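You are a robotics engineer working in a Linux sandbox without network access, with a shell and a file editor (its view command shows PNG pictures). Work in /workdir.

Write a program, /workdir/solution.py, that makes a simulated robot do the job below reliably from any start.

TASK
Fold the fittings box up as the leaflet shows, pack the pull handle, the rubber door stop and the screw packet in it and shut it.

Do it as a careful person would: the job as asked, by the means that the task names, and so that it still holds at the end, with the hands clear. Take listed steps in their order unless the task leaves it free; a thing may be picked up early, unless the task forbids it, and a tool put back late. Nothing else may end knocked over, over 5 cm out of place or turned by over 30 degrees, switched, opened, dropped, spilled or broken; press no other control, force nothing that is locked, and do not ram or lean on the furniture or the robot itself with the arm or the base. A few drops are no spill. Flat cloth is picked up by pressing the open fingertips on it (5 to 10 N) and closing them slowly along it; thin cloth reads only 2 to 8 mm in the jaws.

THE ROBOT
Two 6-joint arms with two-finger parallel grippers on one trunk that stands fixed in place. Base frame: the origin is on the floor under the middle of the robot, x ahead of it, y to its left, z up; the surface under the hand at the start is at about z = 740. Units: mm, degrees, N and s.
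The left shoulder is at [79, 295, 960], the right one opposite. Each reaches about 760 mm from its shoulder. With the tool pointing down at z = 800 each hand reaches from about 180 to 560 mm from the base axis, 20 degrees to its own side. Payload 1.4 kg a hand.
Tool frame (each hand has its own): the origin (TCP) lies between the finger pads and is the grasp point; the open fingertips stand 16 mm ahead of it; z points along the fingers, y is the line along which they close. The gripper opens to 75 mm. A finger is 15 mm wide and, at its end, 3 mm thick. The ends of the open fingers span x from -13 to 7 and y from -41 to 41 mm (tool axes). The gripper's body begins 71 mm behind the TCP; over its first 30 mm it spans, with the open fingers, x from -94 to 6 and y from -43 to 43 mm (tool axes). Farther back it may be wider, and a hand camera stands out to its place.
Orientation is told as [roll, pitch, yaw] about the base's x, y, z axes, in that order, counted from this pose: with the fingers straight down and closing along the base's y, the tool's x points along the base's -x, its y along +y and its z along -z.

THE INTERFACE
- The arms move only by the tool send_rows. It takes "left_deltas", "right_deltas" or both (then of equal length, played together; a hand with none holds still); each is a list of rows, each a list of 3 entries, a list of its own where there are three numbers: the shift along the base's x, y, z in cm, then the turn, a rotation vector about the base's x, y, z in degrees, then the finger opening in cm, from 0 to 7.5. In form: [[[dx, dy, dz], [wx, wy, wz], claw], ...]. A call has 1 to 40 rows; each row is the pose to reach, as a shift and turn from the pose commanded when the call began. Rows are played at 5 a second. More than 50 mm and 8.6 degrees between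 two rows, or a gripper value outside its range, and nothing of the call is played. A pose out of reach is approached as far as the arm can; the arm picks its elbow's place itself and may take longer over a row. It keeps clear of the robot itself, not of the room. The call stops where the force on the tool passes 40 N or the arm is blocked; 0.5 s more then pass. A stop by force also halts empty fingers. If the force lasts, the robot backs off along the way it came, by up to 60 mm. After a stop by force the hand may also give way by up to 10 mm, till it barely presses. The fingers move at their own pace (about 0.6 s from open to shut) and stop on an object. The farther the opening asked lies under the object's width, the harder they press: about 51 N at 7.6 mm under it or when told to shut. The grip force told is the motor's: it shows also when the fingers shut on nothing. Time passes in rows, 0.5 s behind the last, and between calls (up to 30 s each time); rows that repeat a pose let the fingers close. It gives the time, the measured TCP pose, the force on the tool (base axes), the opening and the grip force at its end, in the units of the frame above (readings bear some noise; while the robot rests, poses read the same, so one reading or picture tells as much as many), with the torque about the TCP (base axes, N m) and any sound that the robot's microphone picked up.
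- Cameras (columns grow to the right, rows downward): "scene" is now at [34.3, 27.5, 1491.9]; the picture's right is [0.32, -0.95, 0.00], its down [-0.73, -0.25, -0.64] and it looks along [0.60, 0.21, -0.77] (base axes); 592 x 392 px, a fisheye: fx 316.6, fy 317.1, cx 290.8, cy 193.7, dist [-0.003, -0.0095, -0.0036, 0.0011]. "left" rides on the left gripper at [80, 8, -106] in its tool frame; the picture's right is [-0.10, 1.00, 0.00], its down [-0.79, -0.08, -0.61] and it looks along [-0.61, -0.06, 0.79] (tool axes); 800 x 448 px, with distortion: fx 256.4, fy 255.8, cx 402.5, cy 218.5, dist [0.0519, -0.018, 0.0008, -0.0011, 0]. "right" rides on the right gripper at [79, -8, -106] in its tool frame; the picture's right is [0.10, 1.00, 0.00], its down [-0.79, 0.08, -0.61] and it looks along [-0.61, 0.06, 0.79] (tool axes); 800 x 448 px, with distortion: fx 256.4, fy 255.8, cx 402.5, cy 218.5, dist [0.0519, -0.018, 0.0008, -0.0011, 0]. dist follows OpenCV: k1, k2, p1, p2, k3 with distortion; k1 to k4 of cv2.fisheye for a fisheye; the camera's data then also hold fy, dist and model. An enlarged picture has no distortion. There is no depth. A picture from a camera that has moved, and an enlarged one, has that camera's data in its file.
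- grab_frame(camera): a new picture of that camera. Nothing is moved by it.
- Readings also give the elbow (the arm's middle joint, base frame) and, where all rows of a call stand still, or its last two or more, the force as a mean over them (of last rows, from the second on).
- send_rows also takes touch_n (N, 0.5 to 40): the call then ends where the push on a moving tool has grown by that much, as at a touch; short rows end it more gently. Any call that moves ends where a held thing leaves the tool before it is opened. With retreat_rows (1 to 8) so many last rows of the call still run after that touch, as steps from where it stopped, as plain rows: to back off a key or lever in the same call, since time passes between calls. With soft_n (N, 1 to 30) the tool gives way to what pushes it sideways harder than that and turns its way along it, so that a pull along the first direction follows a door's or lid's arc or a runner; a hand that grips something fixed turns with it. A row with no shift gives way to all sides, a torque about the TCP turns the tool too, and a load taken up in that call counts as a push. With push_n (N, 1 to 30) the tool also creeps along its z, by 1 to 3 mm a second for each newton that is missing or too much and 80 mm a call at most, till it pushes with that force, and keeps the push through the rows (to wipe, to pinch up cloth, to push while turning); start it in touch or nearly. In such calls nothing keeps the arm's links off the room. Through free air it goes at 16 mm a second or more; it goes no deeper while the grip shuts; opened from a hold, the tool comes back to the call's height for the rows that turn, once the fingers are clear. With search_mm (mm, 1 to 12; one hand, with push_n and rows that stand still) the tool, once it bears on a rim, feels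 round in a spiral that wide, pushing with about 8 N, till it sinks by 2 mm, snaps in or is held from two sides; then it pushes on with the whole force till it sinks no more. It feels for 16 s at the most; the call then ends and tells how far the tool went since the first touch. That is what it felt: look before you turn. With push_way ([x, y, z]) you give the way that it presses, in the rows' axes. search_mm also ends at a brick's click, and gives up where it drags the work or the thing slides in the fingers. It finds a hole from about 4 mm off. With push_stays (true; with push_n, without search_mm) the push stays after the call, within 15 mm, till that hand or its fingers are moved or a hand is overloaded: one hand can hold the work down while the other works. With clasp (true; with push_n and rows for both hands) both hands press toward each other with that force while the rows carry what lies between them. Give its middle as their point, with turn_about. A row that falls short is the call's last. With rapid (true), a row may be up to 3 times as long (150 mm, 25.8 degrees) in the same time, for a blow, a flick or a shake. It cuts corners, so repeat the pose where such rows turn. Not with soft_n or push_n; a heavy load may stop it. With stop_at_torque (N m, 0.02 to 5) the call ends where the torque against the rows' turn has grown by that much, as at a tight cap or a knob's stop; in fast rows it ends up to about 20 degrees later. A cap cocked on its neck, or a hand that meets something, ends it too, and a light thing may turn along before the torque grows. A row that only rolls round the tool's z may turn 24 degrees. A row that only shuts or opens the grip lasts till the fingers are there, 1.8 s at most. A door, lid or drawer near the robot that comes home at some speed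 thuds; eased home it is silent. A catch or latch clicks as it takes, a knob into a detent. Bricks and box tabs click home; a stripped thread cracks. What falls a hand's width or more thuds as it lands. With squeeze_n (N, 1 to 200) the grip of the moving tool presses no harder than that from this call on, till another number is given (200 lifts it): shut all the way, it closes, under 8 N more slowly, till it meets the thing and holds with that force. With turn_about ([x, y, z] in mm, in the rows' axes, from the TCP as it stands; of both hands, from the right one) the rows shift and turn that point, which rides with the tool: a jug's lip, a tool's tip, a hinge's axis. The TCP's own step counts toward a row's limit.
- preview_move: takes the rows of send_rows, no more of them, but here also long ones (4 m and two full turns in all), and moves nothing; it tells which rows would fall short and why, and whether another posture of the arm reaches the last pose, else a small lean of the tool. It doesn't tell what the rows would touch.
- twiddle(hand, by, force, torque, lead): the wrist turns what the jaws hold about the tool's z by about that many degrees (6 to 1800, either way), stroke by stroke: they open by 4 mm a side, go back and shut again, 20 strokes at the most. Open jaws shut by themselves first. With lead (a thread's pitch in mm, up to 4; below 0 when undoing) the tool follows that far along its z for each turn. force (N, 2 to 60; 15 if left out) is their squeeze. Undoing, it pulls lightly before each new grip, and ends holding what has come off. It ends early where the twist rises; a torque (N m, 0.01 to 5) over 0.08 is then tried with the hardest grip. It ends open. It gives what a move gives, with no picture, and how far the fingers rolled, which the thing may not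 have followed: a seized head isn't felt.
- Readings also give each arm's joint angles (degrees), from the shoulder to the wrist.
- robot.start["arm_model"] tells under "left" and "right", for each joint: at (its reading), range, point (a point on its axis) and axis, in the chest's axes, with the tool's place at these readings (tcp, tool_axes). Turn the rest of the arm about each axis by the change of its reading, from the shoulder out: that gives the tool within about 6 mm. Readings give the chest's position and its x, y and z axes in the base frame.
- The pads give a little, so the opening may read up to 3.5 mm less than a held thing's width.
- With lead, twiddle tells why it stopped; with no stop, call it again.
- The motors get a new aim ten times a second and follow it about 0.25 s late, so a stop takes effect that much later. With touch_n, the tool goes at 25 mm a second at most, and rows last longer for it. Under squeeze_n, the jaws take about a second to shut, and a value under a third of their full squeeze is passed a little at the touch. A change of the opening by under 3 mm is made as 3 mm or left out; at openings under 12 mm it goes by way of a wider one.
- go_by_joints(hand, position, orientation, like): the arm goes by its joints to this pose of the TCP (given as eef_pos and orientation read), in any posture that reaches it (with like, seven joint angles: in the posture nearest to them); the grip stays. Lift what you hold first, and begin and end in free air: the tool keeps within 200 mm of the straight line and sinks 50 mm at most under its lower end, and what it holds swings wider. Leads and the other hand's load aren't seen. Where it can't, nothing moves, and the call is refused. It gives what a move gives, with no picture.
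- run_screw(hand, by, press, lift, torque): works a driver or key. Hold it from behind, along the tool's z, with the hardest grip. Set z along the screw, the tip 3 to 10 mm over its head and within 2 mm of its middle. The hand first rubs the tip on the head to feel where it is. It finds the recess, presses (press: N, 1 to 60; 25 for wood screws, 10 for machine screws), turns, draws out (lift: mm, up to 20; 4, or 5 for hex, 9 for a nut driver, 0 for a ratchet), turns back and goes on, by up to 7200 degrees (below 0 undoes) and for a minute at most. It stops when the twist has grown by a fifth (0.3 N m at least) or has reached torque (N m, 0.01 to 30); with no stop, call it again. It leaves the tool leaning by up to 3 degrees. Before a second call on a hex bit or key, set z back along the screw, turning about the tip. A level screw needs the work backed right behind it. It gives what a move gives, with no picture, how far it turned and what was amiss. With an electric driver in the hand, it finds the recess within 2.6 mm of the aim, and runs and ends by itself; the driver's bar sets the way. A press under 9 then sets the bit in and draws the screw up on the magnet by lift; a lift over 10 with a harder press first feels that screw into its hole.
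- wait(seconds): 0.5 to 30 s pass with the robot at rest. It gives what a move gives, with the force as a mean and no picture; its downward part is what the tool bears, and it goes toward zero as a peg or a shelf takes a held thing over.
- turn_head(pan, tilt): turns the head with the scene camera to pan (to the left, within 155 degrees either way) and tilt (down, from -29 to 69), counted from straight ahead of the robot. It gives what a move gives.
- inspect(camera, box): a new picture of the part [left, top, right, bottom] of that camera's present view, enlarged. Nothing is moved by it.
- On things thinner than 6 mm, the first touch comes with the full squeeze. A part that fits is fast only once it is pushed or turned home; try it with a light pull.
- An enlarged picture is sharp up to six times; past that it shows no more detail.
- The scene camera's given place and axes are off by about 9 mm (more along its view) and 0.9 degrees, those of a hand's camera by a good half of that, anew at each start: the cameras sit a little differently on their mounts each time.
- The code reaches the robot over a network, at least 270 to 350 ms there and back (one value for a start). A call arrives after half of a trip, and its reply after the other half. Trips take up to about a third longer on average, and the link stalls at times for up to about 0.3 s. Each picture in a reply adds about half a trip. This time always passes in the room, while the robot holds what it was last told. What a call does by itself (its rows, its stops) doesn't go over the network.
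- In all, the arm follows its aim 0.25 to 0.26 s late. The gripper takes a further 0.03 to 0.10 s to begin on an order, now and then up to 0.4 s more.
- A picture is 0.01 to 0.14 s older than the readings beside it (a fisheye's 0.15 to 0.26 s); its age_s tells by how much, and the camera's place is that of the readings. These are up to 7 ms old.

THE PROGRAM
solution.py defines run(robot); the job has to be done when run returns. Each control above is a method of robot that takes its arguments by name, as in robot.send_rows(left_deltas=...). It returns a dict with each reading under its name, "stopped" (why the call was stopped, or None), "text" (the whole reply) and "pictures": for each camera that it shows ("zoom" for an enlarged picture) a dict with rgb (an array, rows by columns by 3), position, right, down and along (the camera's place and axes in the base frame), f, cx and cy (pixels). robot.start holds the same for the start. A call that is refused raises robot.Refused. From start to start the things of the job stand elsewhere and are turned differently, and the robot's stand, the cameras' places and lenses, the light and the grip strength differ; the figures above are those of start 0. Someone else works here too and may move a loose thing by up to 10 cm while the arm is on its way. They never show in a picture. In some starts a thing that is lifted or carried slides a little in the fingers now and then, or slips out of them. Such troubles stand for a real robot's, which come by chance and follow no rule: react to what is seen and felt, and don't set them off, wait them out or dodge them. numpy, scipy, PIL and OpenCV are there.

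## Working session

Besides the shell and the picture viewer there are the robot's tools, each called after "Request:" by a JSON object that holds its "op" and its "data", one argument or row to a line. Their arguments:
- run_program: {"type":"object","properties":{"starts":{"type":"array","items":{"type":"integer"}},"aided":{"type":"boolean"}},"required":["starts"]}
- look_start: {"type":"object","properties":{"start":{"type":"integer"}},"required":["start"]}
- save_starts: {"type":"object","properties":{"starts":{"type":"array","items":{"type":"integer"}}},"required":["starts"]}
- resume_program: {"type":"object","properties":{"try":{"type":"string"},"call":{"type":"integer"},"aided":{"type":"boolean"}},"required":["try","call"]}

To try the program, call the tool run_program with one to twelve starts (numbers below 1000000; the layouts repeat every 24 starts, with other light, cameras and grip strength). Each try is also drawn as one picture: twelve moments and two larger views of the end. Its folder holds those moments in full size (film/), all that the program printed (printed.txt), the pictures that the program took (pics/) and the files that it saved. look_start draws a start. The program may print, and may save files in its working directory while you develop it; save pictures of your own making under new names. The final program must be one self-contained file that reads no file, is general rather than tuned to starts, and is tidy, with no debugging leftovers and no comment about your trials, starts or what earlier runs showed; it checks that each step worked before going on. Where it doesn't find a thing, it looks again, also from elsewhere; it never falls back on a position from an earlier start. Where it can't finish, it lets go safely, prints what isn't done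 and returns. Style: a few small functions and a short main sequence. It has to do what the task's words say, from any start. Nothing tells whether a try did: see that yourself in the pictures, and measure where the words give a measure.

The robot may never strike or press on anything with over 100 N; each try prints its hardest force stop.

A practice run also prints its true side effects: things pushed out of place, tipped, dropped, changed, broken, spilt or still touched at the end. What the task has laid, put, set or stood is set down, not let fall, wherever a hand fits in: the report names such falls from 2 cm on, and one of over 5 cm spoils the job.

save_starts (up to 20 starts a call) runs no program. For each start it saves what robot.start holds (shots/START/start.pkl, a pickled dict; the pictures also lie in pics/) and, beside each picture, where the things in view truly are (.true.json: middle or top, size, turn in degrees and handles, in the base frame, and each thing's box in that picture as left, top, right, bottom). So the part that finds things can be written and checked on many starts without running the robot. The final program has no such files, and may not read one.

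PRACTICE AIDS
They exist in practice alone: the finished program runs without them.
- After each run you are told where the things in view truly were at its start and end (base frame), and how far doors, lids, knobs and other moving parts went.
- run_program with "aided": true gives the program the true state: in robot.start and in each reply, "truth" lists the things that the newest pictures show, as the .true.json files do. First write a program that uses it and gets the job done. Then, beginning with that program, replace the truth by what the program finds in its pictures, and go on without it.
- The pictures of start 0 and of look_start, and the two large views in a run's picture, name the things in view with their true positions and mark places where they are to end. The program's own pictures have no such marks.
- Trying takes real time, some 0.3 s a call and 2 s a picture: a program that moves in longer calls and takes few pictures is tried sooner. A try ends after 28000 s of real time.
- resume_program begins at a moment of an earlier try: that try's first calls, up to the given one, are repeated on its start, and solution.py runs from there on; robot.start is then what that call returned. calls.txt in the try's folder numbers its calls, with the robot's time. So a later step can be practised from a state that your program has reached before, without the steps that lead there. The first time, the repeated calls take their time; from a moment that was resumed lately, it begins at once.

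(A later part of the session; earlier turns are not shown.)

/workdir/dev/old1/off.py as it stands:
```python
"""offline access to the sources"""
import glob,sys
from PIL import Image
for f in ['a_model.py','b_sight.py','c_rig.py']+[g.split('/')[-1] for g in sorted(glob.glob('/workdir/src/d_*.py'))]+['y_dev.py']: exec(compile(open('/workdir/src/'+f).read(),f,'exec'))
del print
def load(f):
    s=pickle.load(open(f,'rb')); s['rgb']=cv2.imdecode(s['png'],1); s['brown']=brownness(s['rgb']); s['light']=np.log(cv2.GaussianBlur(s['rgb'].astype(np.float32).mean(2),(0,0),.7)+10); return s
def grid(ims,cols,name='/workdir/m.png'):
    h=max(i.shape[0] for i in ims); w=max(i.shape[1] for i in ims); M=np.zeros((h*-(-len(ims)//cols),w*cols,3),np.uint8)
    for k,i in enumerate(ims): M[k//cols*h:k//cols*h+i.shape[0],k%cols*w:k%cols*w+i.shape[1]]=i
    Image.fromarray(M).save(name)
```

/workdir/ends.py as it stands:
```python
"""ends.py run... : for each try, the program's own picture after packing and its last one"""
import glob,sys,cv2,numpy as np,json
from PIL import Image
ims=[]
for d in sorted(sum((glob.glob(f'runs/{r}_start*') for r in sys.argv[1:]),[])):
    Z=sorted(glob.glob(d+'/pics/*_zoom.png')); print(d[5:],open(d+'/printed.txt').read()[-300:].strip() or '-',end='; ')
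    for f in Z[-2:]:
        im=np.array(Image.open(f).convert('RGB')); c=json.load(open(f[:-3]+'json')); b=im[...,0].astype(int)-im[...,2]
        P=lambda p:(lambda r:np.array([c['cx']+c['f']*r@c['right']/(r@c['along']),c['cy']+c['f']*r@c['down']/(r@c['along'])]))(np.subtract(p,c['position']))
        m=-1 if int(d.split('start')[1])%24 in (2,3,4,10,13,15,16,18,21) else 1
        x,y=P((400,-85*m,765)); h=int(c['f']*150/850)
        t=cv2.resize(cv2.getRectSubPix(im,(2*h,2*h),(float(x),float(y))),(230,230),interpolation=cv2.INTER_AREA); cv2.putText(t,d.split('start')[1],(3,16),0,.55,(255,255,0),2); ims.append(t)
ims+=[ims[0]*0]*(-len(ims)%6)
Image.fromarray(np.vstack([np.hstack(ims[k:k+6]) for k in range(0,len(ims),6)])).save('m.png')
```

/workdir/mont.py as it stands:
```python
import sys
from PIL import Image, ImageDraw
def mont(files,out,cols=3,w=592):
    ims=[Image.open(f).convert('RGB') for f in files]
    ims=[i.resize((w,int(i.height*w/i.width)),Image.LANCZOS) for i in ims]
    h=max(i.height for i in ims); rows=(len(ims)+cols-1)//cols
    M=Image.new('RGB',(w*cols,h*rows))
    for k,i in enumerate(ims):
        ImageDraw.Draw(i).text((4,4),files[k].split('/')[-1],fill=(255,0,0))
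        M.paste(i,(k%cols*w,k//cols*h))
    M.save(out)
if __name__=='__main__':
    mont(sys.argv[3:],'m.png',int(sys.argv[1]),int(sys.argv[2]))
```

```bash
cd /workdir; python3 ends.py 130; ls runs/130_start331; cat runs/130_start331/printed.txt; cat src/e_things.py
```

```text
130_start329 -; 130_start330 -; 130_start331 Not done from 'pack' on: the screw packet was not found; 130_start332 -; 130_start333 -; 130_start334 -; 130_start335 -; 130_start336 -; 130_start337 -; 130_start338 -; 130_start339 -; 130_start340 -; calls.txt
film
film.png
pics
printed.txt
solution.py
Not done from 'pack' on: the screw packet was not found
# ---------------------------------------------------------------- the things to be packed

Grip = namedtuple("Grip", "cost hand point frame pitch opening thing")
PACKING_PITCH = 12
SEEN = 0.5
BLANK_ROOM = whole((105, -185), (155, -135), (155, 135), (142, 250), (88, 314))
WORK_ROOM = whole((55, -230), (55, -190), (105, -190), (135, -140), (600, -140), (600, 315), (45, 315), (45, 350))


class Table:
    """A plan of the table: how far each spot is from what lies or stands there, and from the room the box needs."""

    def __init__(self, rig):
        belief, self.step = rig.belief, 4
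        rgb, self.places = belief.plan(rig.shoot("scene"), (420, 0), 640, self.step, 0)
        on_the_way = [(self.places.reshape(-1, 3) - (x, y, 0)) @ turn(yaw * Z) * (1, belief.mirror, 1)
                      for x, y, yaw in np.linspace(belief.get("place"), work_place(rig), 8)]
        covered = [within(BLANK_ROOM, points) for points in on_the_way] + [within(WORK_ROOM, on_the_way[-1])]
        covered = np.reshape(covered, (-1, *rgb.shape[:2]))
        off_box = self.step * distance_from(covered[0])
        self.free = bare_table(rgb, (off_box > 15) & (off_box < 50) & (self.places[..., 0] > 230)) | (off_box < 25)
        self.apart = self.step * distance_from(covered.any(0))
        self.short_of_table = self.places[..., 0] < belief.brink + 30
        rim = belief.rim(RIM_POINT)
        self.walls = belief.to_base(rim[rim[:, 2] > 10])

    def read(self, field, points):
        return sample(field, (np.asarray(points)[:, :2] - self.places[0, 0, :2])[:, ::-1] / self.step)

    def room(self, thing, also_free=False):
        """How far each spot is from anything but this thing."""
        own = np.linalg.norm(self.places[..., :2] - thing.place[:2], axis=2) < max(thing.size) / 2 + 28
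        return self.step * distance_from(~(self.free | own | also_free))

    def trust(self, thing):
        """1 if table or box lies round most of a thing that is seen, down to a half if none does."""
        return min(1, 0.5 + 0.8 * self.read(self.free.astype(float), girth(thing, 28)).mean())

    def free_to(self):
        """The x up to which nothing stands behind the box's work place."""
        x, y, _ = self.places[~self.free].T
        return x[(x > WORK_X + 100) & (abs(y) < 200)].min(initial=np.inf)

    def in_the_way(self, thing):
        return self.read(self.apart, girth(thing)).min() < 6

    def clear_height(self, start, end):
        """The height at which the fingertips pass the box between two points."""
        near = cdist(self.walls[:, :2], np.linspace(start[:2], end[:2], 20)).min(1) < 120
        return self.walls[near, 2].max(initial=TABLE + 30) + 55

    def spare_spot(self, grip):
        """A free spot beside the box's room, where the same hand takes the thing easily."""
        hand, length, width = grip.hand, max(grip.thing.size), grip.thing.size[1]
        apart = cv2.erode(self.apart, np.ones(((length - width) // self.step + 1, 1))) - width / 2
        reach = np.linalg.norm((self.places - shoulder(hand))[..., :2], axis=2)
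        cost = (20 * np.maximum(0, 18 - apart) + 5 * np.maximum(0, abs(reach - 365) - 125)
                + 5 * np.maximum(0, abs(self.places[..., 1] - 290 * SIDE[hand]) - 130)
                + 5 * np.maximum(0, 280 + 2 * landing_pitch(grip) - self.places[..., 0])
                + 0.1 * np.linalg.norm(self.places[..., :2] - (400, 280 * SIDE[hand]), axis=2)
                - np.interp(self.room(grip.thing) - length / 2, (-60, 10, 80), (-300, 0, 40)))
        return self.places.reshape(-1, 3)[cost.argmin()]


def find_things(rig, table, missed):
    """Where and how the things lie; the hands' cameras look for what the head does not see."""
    found = {thing.name: thing for thing in WAYS_TO_LIE}
    for camera, side in (("scene", 1), ("scene", -1), *SIDE.items()):
        if camera == "scene":
            shot = rig.shoot(camera, (490, 270 * side), 340)
        elif any(thing.score < SEEN for thing in found.values()):
            rig.move({camera: [within_reach(rig, camera, np.array([420, 250 * side, TABLE + 250]), gap=75)]}, hold=1)
            shot = rig.shoot(camera)
            hands_aside(rig)
        else:
            break
        spots = np.array(list(product(range(230, 800, 100), side * np.arange(50, 560, 100), [TABLE])))
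        for thing in rig.belief.search_things(shot, spots, WAYS_TO_LIE):
            misses = sum(miss.name == thing.name and np.hypot(*(miss.place - thing.place)[:2]) < 25 for miss in missed)
            score = thing.score * table.trust(thing) * 0.9**misses
            if score > found[thing.name].score:
                found[thing.name] = thing._replace(score=score)
    for thing in found.values():
        if thing.score < SEEN:
            raise Failed(f"the {thing.name} was not found")
    return list(found.values())


def hand_parts(opening):
    """Where the hand's body, camera, wrist and fingers lie from the fingertips, and the room that each wants."""
    parts = np.array([[-90, 0, -90, 60], [90, 0, -125, 70], [65, 0, -185, 85]]
                     + [[0, side * (opening / 2 + 2 + back / 4), -back, 12] for side in (-1, 1) for back in (0, 18, 35)])
    return parts[:, :3], parts[:, 3]


def grips_on(thing):
    """The ways for either hand near it to take a thing; upright, square and narrow ones cost least."""
    hands = [hand for hand, side in SIDE.items() if thing.place[1] * side > -60]
    for hand, (across, width), side, skew, pitch, roll in product(
            hands, thing.grips.items(), (0, 180), (0, -10, 10, -20, 20),
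            (PACKING_PITCH, 0, 20, 28, 36, 43, 50), (0, -10, 10, -20, 20, -28, 28)):
        head, slant = thing.place[2] + across + side + skew, abs(np.sin(np.radians(roll)))
        if width * slant < 8 and width + abs(skew) / 2 <= 65 and abs(head % 360 - 180) <= 130:
            ahead = -turn(head * Z) @ X
            frame = turn(roll * ahead) @ attitude(head, pitch * ahead)
            point = np.array([*thing.place[:2], TABLE + 2 + (width / 2 + 15) * slant])
            point += 6 * frame[:, 2] * (1, 1, 0) - ahead * max(0, pitch - 40)
            cost = abs(pitch - PACKING_PITCH) + 2 * abs(roll) + 1.5 * abs(skew) + 1.5 * max(0, width - 40)
            yield Grip(cost, hand, point, frame, pitch, min(75, width + abs(skew) / 2 + 30), thing)


def plan_grips(rig, table, thing, things):
    """Grips on a thing, the best first: within the joints' ranges and clear of the box and of other things."""
    room, grips = table.room(thing, table.short_of_table), []
    solids = KDTree(np.concatenate([table.walls] + [girth(other) for other in things if other is not thing]))
    for grip in grips_on(thing):
        q = joint_angles(grip.hand, grip.point - grip.frame @ TIP, grip.frame)
        beyond = np.maximum(0, [3 * (24 - q[2]), *(abs(q[3:]) - (82, 82, 105))]).sum()
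        beyond += abs(allowed(grip.hand, q) - q).sum()
        parts, wanted = hand_parts(grip.opening)
        parts = grip.point + parts @ grip.frame.T
        lowness = np.interp(parts[:, 2] - TABLE, (50, 110, 200), (1.25, 0.25, 0.1))
        crowding = (np.maximum(0, wanted - table.read(room, parts)) @ lowness
                    + 150 * np.maximum(0, 1 - solids.query(parts)[0] / wanted).sum()
                    + 3 * np.linalg.norm(rig.berth(grip.hand, q, 50)))
        strain = abs(q[5]) / 20 + 1.5 * max(0, 48 - q[2]) + 30 * beyond
        grips.append(grip._replace(cost=grip.cost + strain + crowding))
    return sorted(grips, key=lambda grip: grip.cost)


def holds(rig, hand):
    return rig.gap(hand) > 1.5


def clear_of_body(rig, grip):
    """If the arm gets to a grip without meeting the robot, with some room to spare."""
    inward = unit((shoulder(grip.hand) - grip.point) * (1, 1, 0))
    q = joint_angles(grip.hand, grip.point + 8 * inward - 6 * Z - grip.frame @ TIP, grip.frame)
    rows = [rig.delta(grip.hand, rig.command[grip.hand], np.r_[allowed(grip.hand, q), 75])]
    return "would meet" not in rig.robot.preview_move(**{grip.hand + "_deltas": rows})["text"]


def raised(rig, hand, point, frame, height):
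    return within_reach(rig, hand, np.array([*point[:2], max(point[2], height)]), frame)


def pick_up(rig, table, grips):
    """Takes a thing, if the hand's camera still sees it there on the way down; gives the grip, or None."""
    grip = next((grip for grip in grips[:60] if clear_of_body(rig, grip)), grips[0])
    hand, thing, ahead, shift = grip.hand, grip.thing, grip.frame[:, 2], np.zeros(3)
    over = grip.point - (35 + thing.size[2]) * ahead + 25 * Z
    high = raised(rig, hand, over, grip.frame, table.clear_height(over, shoulder(hand)))
    hover = within_reach(rig, hand, over, grip.frame)
    rig.move({hand: [above_shoulder(rig, hand), key(gap=75), high, hover]}, hold=1)
    for back in (15 + thing.size[2], 0):
        score, shift = rig.belief.check_thing(rig.shoot(hand), thing, shift)
        if score < 0.8 * SEEN:
            rig.move({hand: [hover, high]})
            return None
        rig.move({hand: [rig.base_key(grip.point + shift - back * ahead, grip.frame, grip.opening)]}, 18, hold=1)
    rig.grasp(hand, 15)
    rig.move({hand: [hover, high]}, 20)
    return grip if holds(rig, hand) else None


def set_down(rig, table, grip, point, frame):
    """Carries a thing to over a point, lowers it there and lets go; tells if it stayed in the fingers so long."""
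    hand, start = grip.hand, rig.belief.to_base(rig.where(grip.hand))
    height, near = table.clear_height(start, point), within_reach(rig, hand, point + 55 * Z, frame)
    rig.move({hand: [raised(rig, hand, start, grip.frame, height), raised(rig, hand, point, frame, height)]}, 30)
    if holds(rig, hand):
        rig.move({hand: [near, within_reach(rig, hand, point, frame)]}, 18, hold=2)
    held = holds(rig, hand)
    if held:
        rig.move({hand: [key(gap=min(75, rig.gap(hand) + 16))]}, hold=2)
    rig.move({hand: [near] * held + [raised(rig, hand, point, frame, table.clear_height(point, shoulder(hand)))]}, 30)
    return held


def landing_pitch(grip):
    """The pitch at which a thing is put down beside the box; one that stood on end is tipped till it lies."""
    if on_end(grip.thing):
        return grip.pitch + (32 if grip.pitch < 20 else -32)
    return min(grip.pitch, 10 + grip.pitch / 2)


def move_aside(rig, table, grip):
    set_down(rig, table, grip, table.spare_spot(grip) + Z, attitude(180, (landing_pitch(grip), 0)))


def picked_up(rig, wanted):
    """Picks up the wanted things, the far ones last, till a new look shows none."""
    missed = []
    for _ in range(10):
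        hands_aside(rig)
        look(rig)
        table = Table(rig)
        things = find_things(rig, table, missed)
        choices = [plan_grips(rig, table, thing, things) for thing in things if wanted(table, thing)]
        if not choices:
            return
        grips = min(choices, key=lambda grips: max(20, grips[0].pitch))
        rig.laid.discard(grips[0].thing.name)
        grip = pick_up(rig, table, grips)
        if grip:
            yield table, grip
        else:
            missed.append(grips[0].thing)
    raise Failed(f"the {grips[0].thing.name} could not be brought to its place")


def clear_table(rig):
    """Moves things that lie in the box's room to within easy reach beside it."""
    for table, grip in picked_up(rig, Table.in_the_way):
        move_aside(rig, table, grip)
    rig.free_to = Table(rig).free_to()


def place_box(rig, edge=0):
    """Draws the box to its work place, or so much nearer that a finger has room beyond the edge at this u.

    A second draw aims past the place by what the box lagged behind the fingers."""
    rig.work_x = np.clip(rig.free_to - edge - 5, WORK_X - 38, WORK_X)
    goal = work_place(rig)
    for lag in (0, 0.7, 0.7, 1, 1):
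        if out_of_place(rig) > 1:
            slide_box(rig, goal + lag * np.clip(goal - rig.belief.get("place"), (-20, -20, -5), (20, 20, 5)))
    if out_of_place(rig) > 1:
        raise Failed("the box could not be drawn into reach")


def packed(rig, thing):
    """If a thing was laid in the box and lies there, clear of where the flap and the wings come down."""
    return thing.name in rig.laid and (abs(rig.belief.to_box(girth(thing))[:, :2] - (0, 10)) < (86, 64)).all()


def pack(rig):
    """Lays the things in the box; one that has to be taken at a slant is first put down within easy reach."""
    for table, grip in picked_up(rig, lambda _, thing: on_end(thing) or not packed(rig, thing)):
        frame = turn(rig.belief.get("place")[2] * Z) @ attitude(180, ((grip.pitch + 3 * PACKING_PITCH) / 4, 0))
        if grip.pitch > 20 or on_end(grip.thing):
            move_aside(rig, table, grip)
        elif set_down(rig, table, grip, rig.belief.to_base((*PLACES_IN_BOX[grip.thing.name], CARD + 1)), frame):
            rig.laid.add(grip.thing.name)
```

View /workdir/m.png

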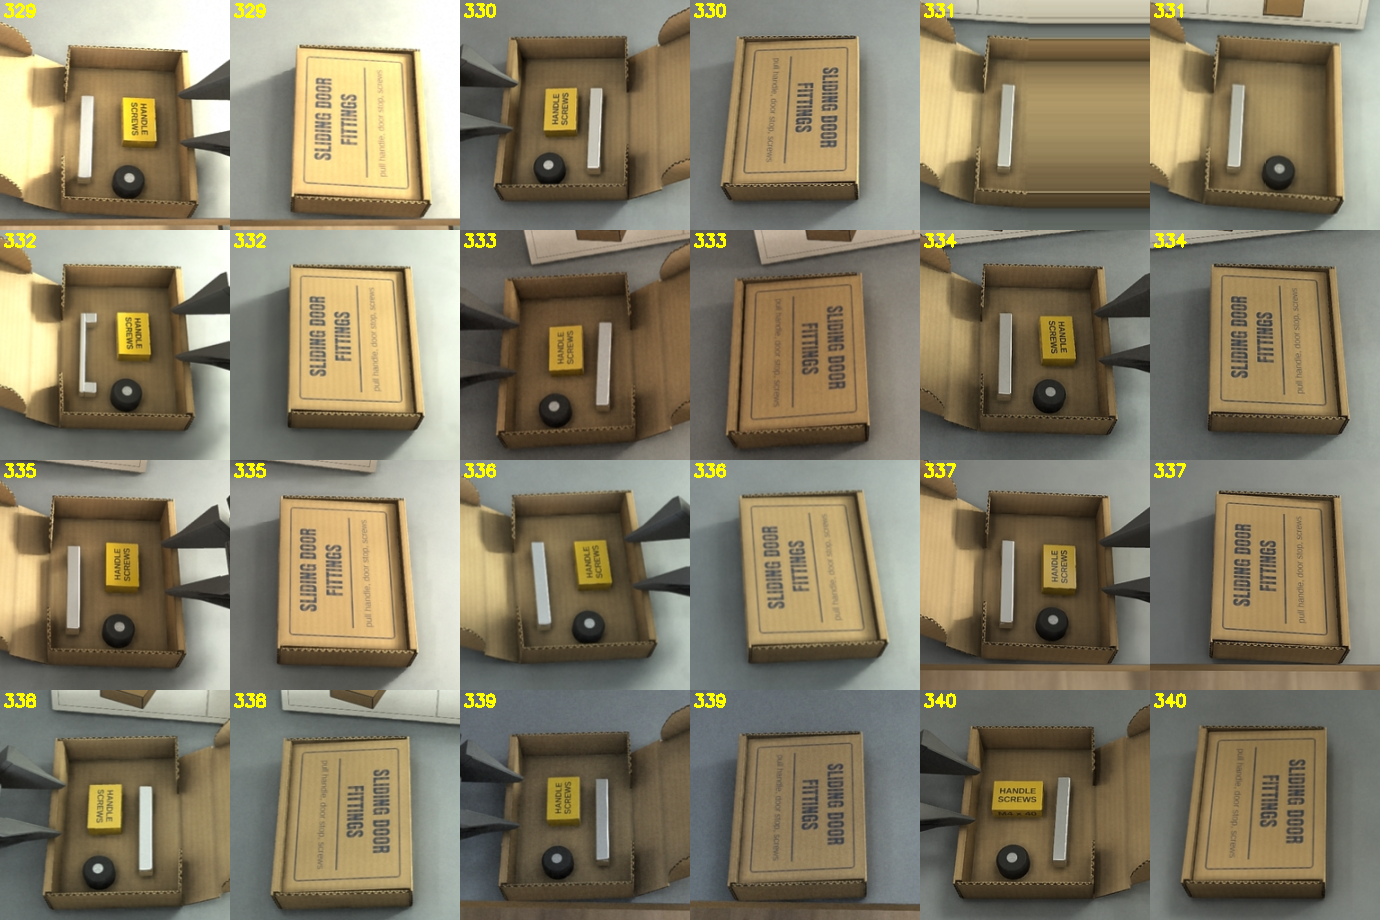

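```bash
cd /workdir; ls runs/130_start331/pics | grep png | tail -24; tail -40 runs/130_start331/calls.txt | cut -c1-220; cat sh2.py; sed -n 1,200p off.py
```

```text
395_zoom.png
397_left.png
400_right.png
402_zoom.png
403_zoom.png
404_scene.png
405_zoom.png
406_zoom.png
408_left.png
411_right.png
413_zoom.png
414_zoom.png
415_scene.png
416_zoom.png
417_zoom.png
419_left.png
422_right.png
424_zoom.png
425_zoom.png
426_scene.png
427_zoom.png
428_zoom.png
430_left.png
433_right.png
344 983.2 s inspect
345 993.0 s send_rows
346 993.3 s grab_frame
347 997.5 s send_rows
348 1005.3 s send_rows
349 1005.6 s grab_frame
350 1009.8 s send_rows
351 1014.3 s inspect
352 1017.4 s inspect
353 1020.4 s grab_frame
354 1021.3 s inspect
355 1028.0 s inspect
356 1037.8 s send_rows
357 1038.1 s grab_frame
358 1042.3 s send_rows
359 1049.8 s send_rows
360 1050.1 s grab_frame
361 1054.2 s send_rows
362 1058.7 s inspect
363 1061.5 s inspect
364 1064.2 s grab_frame
365 1065.1 s inspect
366 1071.2 s inspect
367 1080.7 s send_rows
368 1081.0 s grab_frame
369 1085.2 s send_rows
370 1092.9 s send_rows
371 1093.2 s grab_frame
372 1097.4 s send_rows
373 1102.0 s inspect
374 1104.7 s inspect
375 1107.7 s grab_frame
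376 1108.6 s inspect
377 1114.8 s inspect
378 1124.3 s send_rows
379 1124.6 s grab_frame
380 1128.8 s send_rows
381 1136.5 s send_rows
382 1136.7 s grab_frame
383 1140.9 s send_rows
from off import *
import types
def last_looks(d):
    f=open(d+'/looks.pkl','rb'); o=[]
    try:
        while 1:
            n,c=pickle.load(f)
            if c and c[0][0]==TUCKED[0]: o.append(n)
    except EOFError: pass
    return o
def judge(s,brink,flaps):
    B=bel(s); B.brink=brink; rig=types.SimpleNamespace(belief=B,shoot=lambda *a:s,angle=lambda n:B.angles()[n])
    sh=fit_box(rig,['back','lid','flap'])
    sh=max((dict(sh,position=sh['position']+k*X) for k in range(-8,9)),key=lambda v:B.evidence(v,{'near side':90}))
    T=max((B.evidence(sh,a),a['back'],a['lid']) for a in TUCKED)
    return [np.array(T).astype(int)]+[np.array(max((B.evidence(sh,{**a,'flap':fl}),a['back'],a['lid']) for a in OPEN if a['back']<67)).astype(int) for fl in flaps]
def one(a):
    d,n=a; s=load(f'{d}/shots/{n:03d}.pkl'); A=true_angles(s['T'],s['mirror'])
    br=pickle.load(open(f"/workdir/runs/121_{d.split('_')[1]}/ck_pack.pkl" if not os.path.exists(d+'/ck_pack.pkl') else d+'/ck_pack.pkl','rb'))[1].get('brink',0)
    return d[5:],n,{k:round(A[k]) for k in('back','lid','flap') if k in A},*judge(s,br,(52,60,67,74))
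if __name__=='__main__':
    from multiprocessing import Pool
    J=[(d,n) for r in sys.argv[1:] for d in sorted(glob.glob(f'runs/{r}_*')) for n in last_looks(d)]
    for r in Pool(4).map(one,J): print(*r)
"""offline access to the sources"""
import glob,sys
from PIL import Image
for f in [g.split('/')[-1] for g in sorted(glob.glob('/workdir/src/[a-y]_*.py'))]: exec(compile(open('/workdir/src/'+f).read(),f,'exec'))
del print
def load(f):
    s=pickle.load(open(f,'rb')); s['rgb']=cv2.imdecode(s['png'],1); s.update(tones(s['rgb'])); return s
def grid(ims,cols,name='/workdir/m.png'):
    h=max(i.shape[0] for i in ims); w=max(i.shape[1] for i in ims); M=np.zeros((h*-(-len(ims)//cols),w*cols,3),np.uint8)
    for k,i in enumerate(ims): M[k//cols*h:k//cols*h+i.shape[0],k%cols*w:k%cols*w+i.shape[1]]=i
    Image.fromarray(M).save(name)
import warnings; warnings.simplefilter('ignore')
def bel(s):
    B=Belief([0,0,0],s['mirror']); B.x=s['x'].copy(); B.fix_robot(); return B
```

View /workdir/runs/130_start331/film.png

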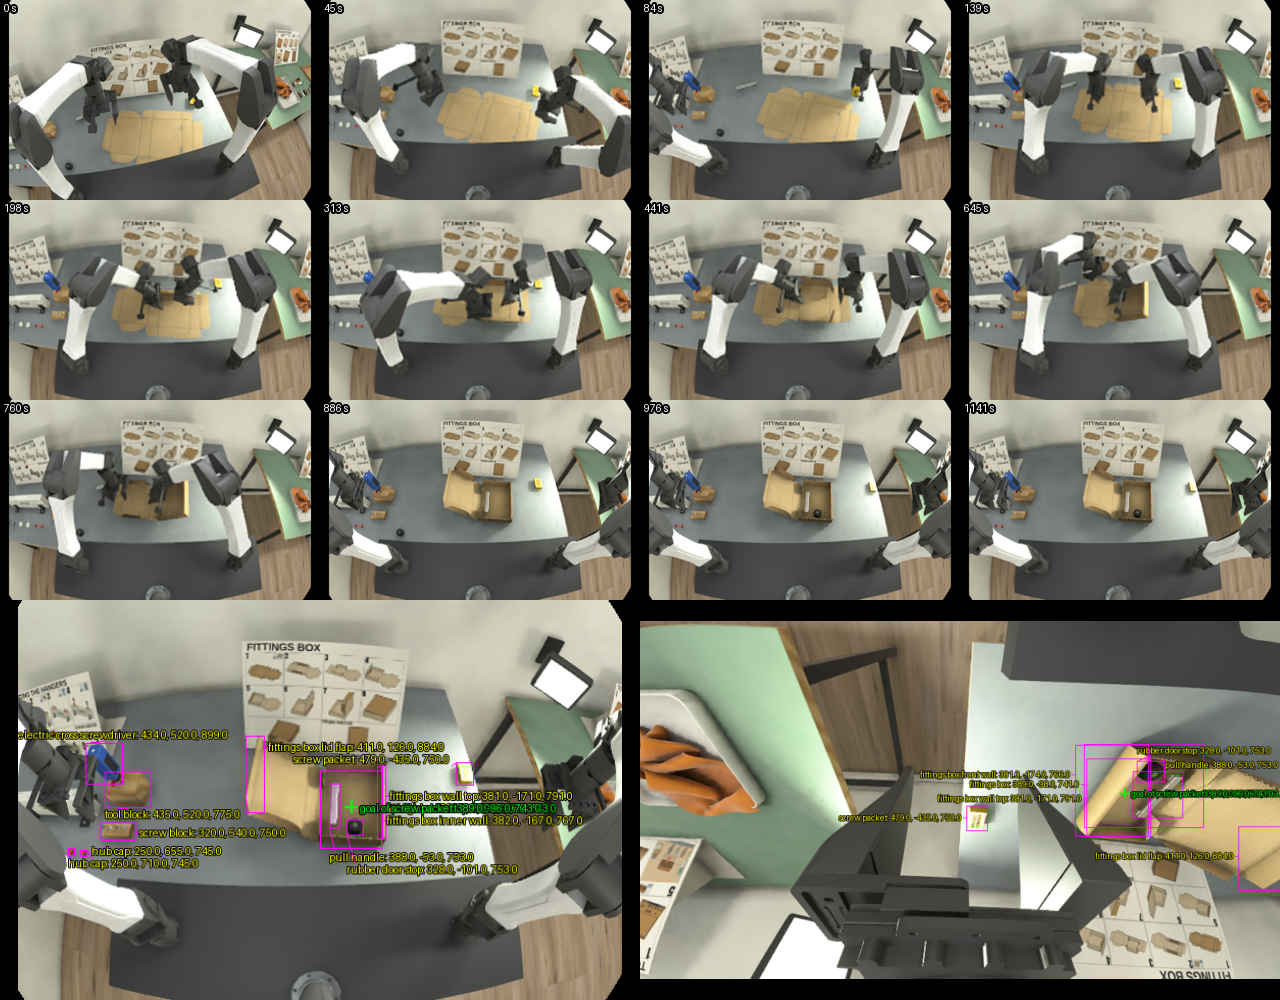

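```bash
cd /workdir; cat src/b_sight.py
```

```text
# ---------------------------------------------------------------- seeing

SURE = 1e-4


def project(camera, points):
    """Pixels of points given in the base frame."""
    ray = (np.atleast_2d(points) - camera["position"]) @ np.array([camera[k] for k in ("right", "down", "along")]).T
    x, y = (ray[:, :2] / np.maximum(ray[:, 2:], 0.3 * np.linalg.norm(ray, axis=1, keepdims=True))).T
    r2, k = x * x + y * y + 1e-12, camera.get("dist")
    if camera.get("model") == "fisheye":
        t = np.arctan(np.sqrt(r2))
        scale = t * np.polyval([*k[::-1], 1], t * t) / np.sqrt(r2)
        x, y = x * scale, y * scale
    elif k is not None:
        r2 = np.minimum(r2, 3.5)
        scale = 1 + k[0] * r2 + k[1] * r2**2 + k[4] * r2**3
        x, y = (x * scale + 2 * k[2] * x * y + k[3] * (r2 + 2 * x * x),
                y * scale + 2 * k[3] * x * y + k[2] * (r2 + 2 * y * y))
    return np.c_[camera["cx"] + camera["f"] * x, camera["cy"] + camera.get("fy", camera["f"]) * y]


def shift_for(camera, point, pixels, freedom):
    """The least shift of a point, free by so much along each axis, that moves its picture by these pixels."""
    shift, goal = np.zeros(3), project(camera, point) + pixels
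    for _ in range(3):
        here = project(camera, point + shift)
        slopes = project(camera, point + shift + np.eye(3)) - here
        shift += np.diag(freedom) @ slopes @ np.linalg.solve(slopes.T * freedom @ slopes, (goal - here)[0])
    return shift


def sample(image, pixels):
    return map_coordinates(image, [pixels[..., 1], pixels[..., 0]], order=1, mode="nearest")


def tones(rgb):
    """How brown each pixel is, and how much it looks like an edge and like the fluting in a cut edge."""
    smooth = cv2.GaussianBlur(rgb.astype(np.float32), (0, 0), 0.7)
    brown, light = smooth[..., 0] - smooth[..., 2], np.log(smooth.mean(2) + 10)
    slope = np.array([np.gradient(light / 0.04), np.gradient(brown / 6)])[:, ::-1]
    fluting = np.sqrt(abs(cv2.cornerMinEigenVal(light, 3))) / 0.03
    return {"brown": brown, "slope": slope, "fluting": cv2.GaussianBlur(np.tanh(fluting), (0, 0), 1)}


def in_picture(shot, pixels):
    return (pixels > 4).all(1) & (pixels < np.array(shot["rgb"].shape[1::-1]) - 5).all(1)


def likeness(name, rgb):
    """High where the colour is that of the thing: bright grey, black, yellow or blue."""
    red, green, blue = np.log(np.moveaxis(rgb, -1, 0).astype(np.float32) + 10)
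    return {HANDLE: 1.5 * np.maximum(4, blue - 2 * np.maximum(0, abs(red - blue) - 0.2)),
            STOP: -0.6 * np.maximum(red, blue),
            PACKET: 0.7 * np.tanh(np.maximum(0, green - blue - 2 * abs(red - green)) / 0.3),
            DRIVER.name: 0.7 * np.tanh(np.maximum(0, blue - red - 0.4) / 0.4)}[name]


def rises(image):
    """For each of 24 directions, how clearly the image rises that way at each pixel, from 0 to 1."""
    down, right = np.gradient(cv2.GaussianBlur(image, (0, 0), 1.3))
    steep = np.hypot(down, right)
    ways = np.radians(np.arange(0, 360, 15, dtype=np.float32))[:, None, None]
    return np.maximum(0, np.cos(ways - np.arctan2(down, right)))**4 * steep / np.hypot(steep, 0.04)


def outline_match(camera, edges, thing, place, reach, power=1):
    """How well the picture's edges match a thing's outline, for each shift by up to reach pixels.

    With a power under 1, short sides and missing sides weigh more."""
    size, matches, weights = (2 * reach + 1,) * 2, [], []
    for corners, sign in thing.parts:
        hull = cv2.convexHull(np.float32(project(camera, laid_at(place, corners))))[:, 0]
        for start, side in zip(hull, np.roll(hull, -1, 0) - hull):
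            way = round(np.degrees(np.arctan2(sign * side[0], -sign * side[1])) / 15) % 24
            steps = max(1, int(np.hypot(*side)**0.5))
            spots = [(start + side * (k + 0.5) / steps).tolist() for k in range(steps)]
            matches.append(abs(sum(cv2.getRectSubPix(edges[way], size, spot) for spot in spots))**power)
            weights.append(steps**power)
    return thing.odds * (sum(matches) / sum(weights))**(1 / power)


def distance_from(mask):
    return cv2.distanceTransform((~mask).astype(np.uint8), cv2.DIST_L2, 5)


def bare_table(rgb, seed):
    """The smooth, evenly coloured part of a plan that hangs together with the seed."""
    tone = cv2.GaussianBlur(np.log(rgb + 20), (0, 0), 0.7)
    rough = np.linalg.norm(np.gradient(tone, axis=(0, 1)), axis=0).max(2)
    colour = tone - tone.mean(2, keepdims=True)
    plain = rough < 0.02 + 2.5 * np.nanmedian(rough[seed])
    plain &= np.ptp(colour - np.nanmedian(colour[seed], 0), axis=2) < 0.2
    labels = cv2.connectedComponents(cv2.morphologyEx(plain.astype(np.uint8), cv2.MORPH_OPEN, np.ones((5, 5))))[1]
    seeded = labels[seed & (labels > 0)]
    return np.isin(labels, np.nonzero(np.bincount(seeded) > 0.15 * len(seeded)))


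def dark_tip(brown, near):
    """The upper end of a finger that stands against card near this pixel."""
    x, y = (near - 45).astype(int)
    patch = cv2.resize(brown[y:y + 90, x:x + 90], None, fx=5, fy=5, interpolation=cv2.INTER_CUBIC)
    labels = cv2.connectedComponents((patch < 0.55 * np.percentile(patch, 80)).astype(np.uint8))[1]
    rows, columns = np.nonzero(labels == 1 + np.bincount(labels[-1], minlength=2)[1:].argmax())
    if not len(rows) or rows.min() < 5 or np.ptp(columns[rows < rows.min() + 30]) > 90:
        raise Failed("a hand's camera does not see its fingertips against the card")
    return np.array([columns[rows < rows.min() + 8].mean(), rows.min()]) / 5 - 0.4 + [x, y]


class Belief:
    """A Kalman filter over the box's place and folds and the errors of the arms and cameras."""

    def __init__(self, place, mirror, brink=0):
        doubts = {"place": [15, 15, 3], "folds": [SURE] * len(CREASES),
                  "scene mount": [7, 7, 12, 0.8, 0.8, 0.8], "scene shake": [0.3] * 3 + [0.03] * 3}
        for hand in SIDE:
            doubts.update({hand + " mount": [4, 4, 8, 0.4, 0.4, 0.4], hand + " shake": [1.2] * 3 + [0.2] * 3,
                           hand + " offset": [1, 1.5, 1, 2, 2, 2], hand + " sag": [0.1] * 6,
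                           hand + " play": [0.15] * 6})
        ends = np.cumsum([len(d) for d in doubts.values()])
        self.part = {name: np.arange(end - len(d), end) for (name, d), end in zip(doubts.items(), ends)}
        self.prior = np.concatenate(list(doubts.values()))
        self.x, self.spread, self.mirror = np.zeros(ends[-1]), np.diag(self.prior**2), mirror
        self.x[self.part["place"]], self.brink = place, brink

    def get(self, name):
        return self.x[self.part[name]]

    def frame(self):
        """The box's origin and axes in the base frame; left-handed when the lid lies to the right."""
        x, y, yaw = self.get("place")
        return np.array([x, y, TABLE]), turn(yaw * Z) * [1, self.mirror, 1]

    def angles(self):
        return dict(zip(CREASES, self.get("folds")))

    def reset(self, index, value, doubt):
        self.x[index] = value
        self.spread[index, :] = self.spread[:, index] = 0
        self.spread[index, index] = np.square(doubt)

    def set_folds(self, angles):
        for name, angle in angles.items():
            self.x[self.part["folds"][CREASES.index(name)]] = angle

    def fix_robot(self):
        """From here on pictures tell only of the box."""
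        for name, index in self.part.items():
            if name.split()[-1] not in ("place", "shake"):
                self.reset(index, self.x[index], SURE)

    def joint_error(self, hand, q, ways):
        load = weight_torques(hand, q)
        slack = np.where(abs(load) > 0.1, np.sign(load), -ways)
        return self.get(hand + " offset") + self.get(hand + " sag") * load + self.get(hand + " play") * slack

    def camera(self, shot):
        """The shot with its camera where it truly was."""
        name, position, frame = shot["name"], shot["position"], np.eye(3)
        mount, shake = self.get(name + " mount"), self.get(name + " shake")
        position = position + mount[:3] @ shot["axes"]
        if name in SIDE:
            q, ways = shot["joints"][name]
            told, told_frame = tool_pose(name, q)
            tcp, true_frame = tool_pose(name, q + self.joint_error(name, q, ways))
            frame = turn(shake[3:]) @ true_frame @ told_frame.T
            position = tcp + shake[:3] + frame @ (position - told)
            shot = {**shot, "tcp": tcp + shake[:3], "tool": frame @ told_frame}
        frame = frame @ turn(mount[3:] @ shot["axes"])
        return {**shot, "position": position, **{k: frame @ shot[k] for k in ("right", "down", "along")}}

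    def rim(self, flat, panels=RIM_PANEL):
        """Points of the flat blank, folded, in box axes."""
        return on_panels(fold(self.angles()), flat, panels)

    def to_base(self, points):
        origin, axes = self.frame()
        return origin + np.asarray(points) @ axes.T

    def to_box(self, points):
        origin, axes = self.frame()
        return (points - origin) @ axes

    def pixels(self, shot, points):
        return project(self.camera(shot), self.to_base(points))

    def hidden(self, shot, points):
        """Which points lie behind an arm."""
        balls = []
        for hand, (q, ways) in shot["joints"].items():
            joints, _, frame = chain(hand, q + self.joint_error(hand, q, ways))
            parts = [(-t * 0.3, s * (shot["gaps"][hand] / 2 + t * 0.1), 14 - t, 7 + t * 0.35)
                     for t in range(0, 81, 10) for s in (1, -1)]
            if hand != shot["name"]:
                parts += [(-44, 0, -100, 65), (40, 0, -120, 30), (85, 0, -110, 40)]
                balls += [(a + (b - a) * t, 55) for a, b in zip(joints[:4], joints[1:5]) for t in np.linspace(0, 1, 6)]
            balls += [(joints[-1] + frame @ part[:3], part[3]) for part in parts]
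        eye = self.camera(shot)["position"]
        middles, radii = (np.array(a) for a in zip(*balls))
        rays, middles = self.to_base(points) - eye, middles - eye
        along = unit(rays) @ middles.T
        nearest = np.clip(along, 0, np.linalg.norm(rays, axis=1, keepdims=True))
        return (nearest * (nearest - 2 * along) + (middles**2).sum(1) < radii**2).any(1)

    def plan(self, shot, middle, half, step, height):
        """The picture laid on a level plane (NaN where unseen; rows run along x), and each cell's place."""
        offsets = np.arange(-half, half + step / 2, step)
        places = np.dstack(np.broadcast_arrays(middle[0] + offsets[:, None], middle[1] + offsets, TABLE + height))
        points = self.to_box(places.reshape(-1, 3))
        pixels = self.pixels(shot, points)
        rgb = np.stack([sample(shot["rgb"][..., k].astype(np.float32), pixels) for k in range(3)], -1)
        rgb[~in_picture(shot, pixels) | self.hidden(shot, points)] = np.nan
        return rgb.reshape(places.shape), places

    def brown_plan(self, shot, step):
        """1 where the plan is as brown as card and -1 where it is as grey as the table; and each cell's place."""
        rgb, places = self.plan(shot, (420, 0), 560, step, 0)
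        brown = rgb[..., 0] - rgb[..., 2]
        return np.nan_to_num(np.clip((brown - np.nanpercentile(brown, 25)) / 30 - 1, -1, 1)), places

    def search_brink(self, shot):
        """The x where the table comes into view; short of it lies the robot's base, or floor that looks like card."""
        brown, places = self.brown_plan(shot, 4)
        rows = places[np.percentile(brown[:, 30:-30], 30, axis=1) > -0.4, 0, 0]
        return rows[rows < 340].max(initial=185)

    def search_box(self, shot, yaws, step=4):
        """How well and at which place the box's outline, as it is folded, best fits the brown of a picture."""
        eye, placed, matches = self.camera(shot)["position"], fold(self.angles()), []
        brown, places = self.brown_plan(shot, step)
        for yaw in yaws:
            shape = np.zeros((181, 181), np.float32)
            for name, (frame, shift) in placed.items():
                corners = (np.insert(PANELS[name][3], 2, 0, 1) @ frame.T + shift) * [1, self.mirror, 1] @ turn(yaw * Z).T
                corners += (self.frame()[0] + corners - eye) * corners[:, 2:] / (eye[2] - TABLE - corners[:, 2:])
                cv2.fillPoly(shape, [np.int32(corners[:, 1::-1] / step + 90.5)], 1)
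            kernel = 1.05 * shape - cv2.GaussianBlur(shape, (0, 0), 5)
            score = cv2.filter2D(brown, -1, kernel / abs(kernel).sum(), borderType=cv2.BORDER_CONSTANT)
            matches.append((score.max(), [*places.reshape(-1, 3)[score.argmax(), :2], yaw]))
        return max(matches)

    def search_things(self, shot, spots, things):
        """Near each spot, the best match of each of these things."""
        camera, matches = self.camera(shot), []
        edges = {name: rises(likeness(name, shot["rgb"])) for name in {thing.name for thing in things}}
        for spot, thing in product(spots[in_picture(shot, project(camera, spots))], things):
            reach, best = int(55 * abs(project(camera, spot + np.array([X, Y])) - project(camera, spot)).max()), []
            power = 0.5 if thing.name == HANDLE else 1
            for yaw in range(0, 180, 180 if thing.size[0] == thing.size[1] else 400 // thing.size[0]):
                match = outline_match(camera, edges[thing.name], thing, (*spot[:2], yaw), reach, power)
                _, score, _, peak = cv2.minMaxLoc(match)
                best.append((score, peak, yaw))
            score, peak, yaw = max(best)
            x, y, _ = spot + shift_for(camera, spot, np.subtract(peak, reach), (1, 1, 0))
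            matches.append(thing._replace(score=score, place=np.array([x, y, yaw])))
        return matches

    def check_thing(self, shot, thing, shift):
        """How well a picture from close by shows the thing near this shift from its place, and the shift it shows."""
        camera, edges = self.camera(shot), rises(likeness(thing.name, shot["rgb"]))
        middle = laid_at(thing.place, 0.7 * thing.size[2] * Z)
        for reach in (45, 10):
            moved = {**camera, "position": camera["position"] - shift}
            _, score, _, peak = cv2.minMaxLoc(outline_match(moved, edges, thing, thing.place, reach))
            shift = shift + shift_for(moved, middle, np.subtract(peak, reach), (1, 1, 0.25))
        return score, shift

    def evidence(self, shot, angles):
        """How far the picture shows edges where the panels would have theirs at these folds."""
        camera, placed = self.camera(shot), fold({**self.angles(), **angles})
        eye, use = self.to_box(camera["position"]), rim_of(angles) & RIM_FREE
        points, ahead, outer = (on_panels(placed, RIM_POINT[use] + step, RIM_PANEL[use])
                                for step in (0, np.cross(RIM_OUT[use], Z), RIM_OUT[use]))
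        spot = project(camera, self.to_base(points))
        along = project(camera, self.to_base(ahead)) - spot
        seen = in_picture(shot, spot) & ~self.hidden(shot, points) & (panel_seen(placed, eye, points, 8) < 0)
        across = unit(along[:, ::-1] * [1, -1])
        near = spot + np.multiply.outer((-1, 0, 1), across)
        edge = np.hypot(*[sample(right, near) * across[:, 0] + sample(down, near) * across[:, 1]
                          for right, down in shot["slope"]])
        fluted = (((outer - points) * unit(eye - points)).sum(1) > 0.4) & (abs(RIM_OUT[use, 0]) > 0.7)
        worth = np.tanh(edge.max(0)) - 0.5 + 3 * fluted * (sample(shot["fluting"], spot) - 0.4)
        return worth @ (seen * np.linalg.norm(along, axis=1))

    def edges(self, shot, reach):
        """Finds the box's outline within reach pixels; gives a function for the misfit."""
        placed, eye = fold(self.angles()), self.to_box(self.camera(shot)["position"])
        middle, along, outer, upper = (self.pixels(shot, self.rim(RIM_POINT + step))
                                       for step in (0, np.cross(RIM_OUT, Z), RIM_OUT, Z))
        normal = unit((along - middle)[:, ::-1] * [1, -1])
        normal *= np.sign(((outer - middle) * normal).sum(1, keepdims=True))
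        flat = RIM_POINT + np.sign(((upper - middle) * normal).sum(1, keepdims=True)) * Z * CARD / 2
        spot = self.pixels(shot, self.rim(flat))
        use = in_picture(shot, spot) & ~rim_of(shot.get("unsure", ()))
        use &= self.to_base(self.rim(flat))[:, 0] > self.brink + 15
        use &= (panel_seen(placed, eye, self.rim(flat + 5 * RIM_OUT)) < 0) & ~self.hidden(shot, self.rim(flat))
        use &= panel_seen(placed, eye, self.rim(flat + 0.5 * RIM_OUT)) < 0
        steps = np.arange(-reach - 1, reach + 1.01, 0.25)
        profile = sample(shot["brown"], spot[:, None] + steps[:, None] * normal[:, None])
        drop = profile[:, :-8] - profile[:, 8:]
        shot["sought"] = use.sum()
        use &= drop.max(1) > 8
        found = (spot + normal * steps[4:-4][drop.argmax(1)][:, None])[use]
        return lambda: ((self.pixels(shot, self.rim(flat[use], RIM_PANEL[use])) - found) * normal[use]).sum(1)

    def fingertips(self, shot):
        """Where the open fingertips should show in their own hand's picture."""
        camera, half = self.camera(shot), shot["gaps"][shot["name"]] / 2 + 1
        return project(camera, camera["tcp"] + [[7, -half, 13], [7, half, 13]] @ camera["tool"].T)

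    def learn_mount(self, shots):
        """Places a hand's camera by its fingertips, which are brown in none of its pictures of the card."""
        brown = np.max([shot["brown"] for shot in shots], 0)
        found = np.array([dark_tip(brown, near) for near in self.fingertips(shots[0])])
        start, firmness = self.x.copy(), np.linalg.inv(self.spread)
        for _ in range(3):
            term = self.slopes(shots[0], lambda: 2 * (self.fingertips(shots[0]) - found).ravel())
            self.solve(start, firmness, [term], 1000)

    def update(self, shots, reaches):
        """Fits the belief to pictures taken at one moment; gives the share of the outline that was found."""
        for shot in shots:
            index = self.part[shot["name"] + " shake"]
            self.reset(index, 0, self.prior[index])
        start, firmness = self.x.copy(), np.linalg.inv(self.spread)
        for reach in reaches:
            left = self.solve(start, firmness, [self.slopes(s, self.edges(s, reach)) for s in shots], reach / 5)
        return (abs(left) < 2.5).sum() / max(20, sum(shot["sought"] for shot in shots))

    def solve(self, start, firmness, terms, scale):
        misfit, slopes = (np.concatenate(a) for a in zip(*terms))
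        step = np.zeros(len(start))
        for easing in (4, 2, 1, 1, 1):
            weighted = slopes.T / (1 + ((misfit + slopes @ step) / (scale * easing))**2)
            self.spread = np.linalg.inv(firmness + weighted @ slopes)
            step = self.spread @ (firmness @ (start - self.x) - weighted @ misfit)
        self.x += step
        return misfit + slopes @ step

    def slopes(self, shot, misfit):
        here = misfit()
        slopes = np.zeros((len(here), len(self.x)))
        for name, index in self.part.items():
            if len(here) and name.split()[0] in ("place", shot["name"]) and self.spread[index[0], index[0]] > 2 * SURE**2:
                for i in index:
                    self.x[i] += 0.01
                    slopes[:, i] = (misfit() - here) / 0.01
                    self.x[i] -= 0.01
        return here, slopes
```

```bash
cd /workdir; ls runs/130_start331/pics | grep png | tail -60 | tr '\n' ' '; python3 mont.py 2 800 runs/130_start331/pics/426_scene.png runs/130_start331/pics/427_zoom.png runs/130_start331/pics/428_zoom.png runs/130_start331/pics/433_right.png; cat runs/130_start331/pics/428_zoom.json | head -40; grep -n "WAYS_TO_LIE" -A12 src/a_model.py | head -60
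```

```text
218_zoom.png 231_zoom.png 239_zoom.png 254_zoom.png 261_zoom.png 268_zoom.png 271_zoom.png 290_zoom.png 300_zoom.png 304_zoom.png 319_zoom.png 326_zoom.png 331_zoom.png 334_zoom.png 341_zoom.png 344_zoom.png 345_scene.png 346_zoom.png 347_zoom.png 350_left.png 352_left.png 363_zoom.png 364_scene.png 365_zoom.png 366_zoom.png 369_left.png 371_left.png 381_zoom.png 382_scene.png 383_zoom.png 384_zoom.png 387_right.png 389_right.png 392_zoom.png 393_scene.png 394_zoom.png 395_zoom.png 397_left.png 400_right.png 402_zoom.png 403_zoom.png 404_scene.png 405_zoom.png 406_zoom.png 408_left.png 411_right.png 413_zoom.png 414_zoom.png 415_scene.png 416_zoom.png 417_zoom.png 419_left.png 422_right.png 424_zoom.png 425_zoom.png 426_scene.png 427_zoom.png 428_zoom.png 430_left.png 433_right.png {"position": [24.4, -0.2, 1476.0], "right": [-0.002, -1.0, 0.0], "down": [-0.8827, 0.0018, -0.47], "along": [0.47, -0.001, -0.8827], "f": 605.6, "cx": 61.5, "cy": 307.0, "age_s": 0.195}223:WAYS_TO_LIE = [
224-    Thing(HANDLE, 1, (112, 16, 21), {0: 16}, [(block(112, 16, 21), 1)]),
225-    *(Thing(HANDLE, 1.15, (112, 21, 16), {0: 12},
226-            [(block(112, 6, 13, 16), 1)] + [(block(16, 21, 16) + (end, side, 0), 1) for end in (48, -48)])
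227-      for side in (8, -8)),
228-    Thing(STOP, 1, (38, 38, 20), ANY_WAY, [(rings((19, 0), (19, 13), (13, 20)), 1), (rings((5.5, 21)), -1)]),
229-    Thing(STOP, 0.92, (38, 38, 20), ANY_WAY, [(rings((13, 0), (19, 7), (19, 20)), 1)]),
230-    Thing(STOP, 0.9, (38, 20, 38), {90: 38}, [(rings((19, -8), (19, 8))[:, (0, 2, 1)] + 19 * Z, 1)]),
231-    Thing(PACKET, 1, (60, 40, 20), {0: 40, 90: 60}, [(block(60, 40, 0, 20), 1)]),
232-    Thing(PACKET, 0.9, (60, 20, 40), {0: 20}, [(block(60, 20, 0, 40), 1)]),
233-    Thing(PACKET, 0.9, (40, 20, 60), {90: 40}, [(block(40, 20, 0, 60), 1)]),
234-]
235-DRIVER = Thing("screwdriver", 1, (42, 42, 226), {}, [(block(42, 42, 120, 226), 1)])
```

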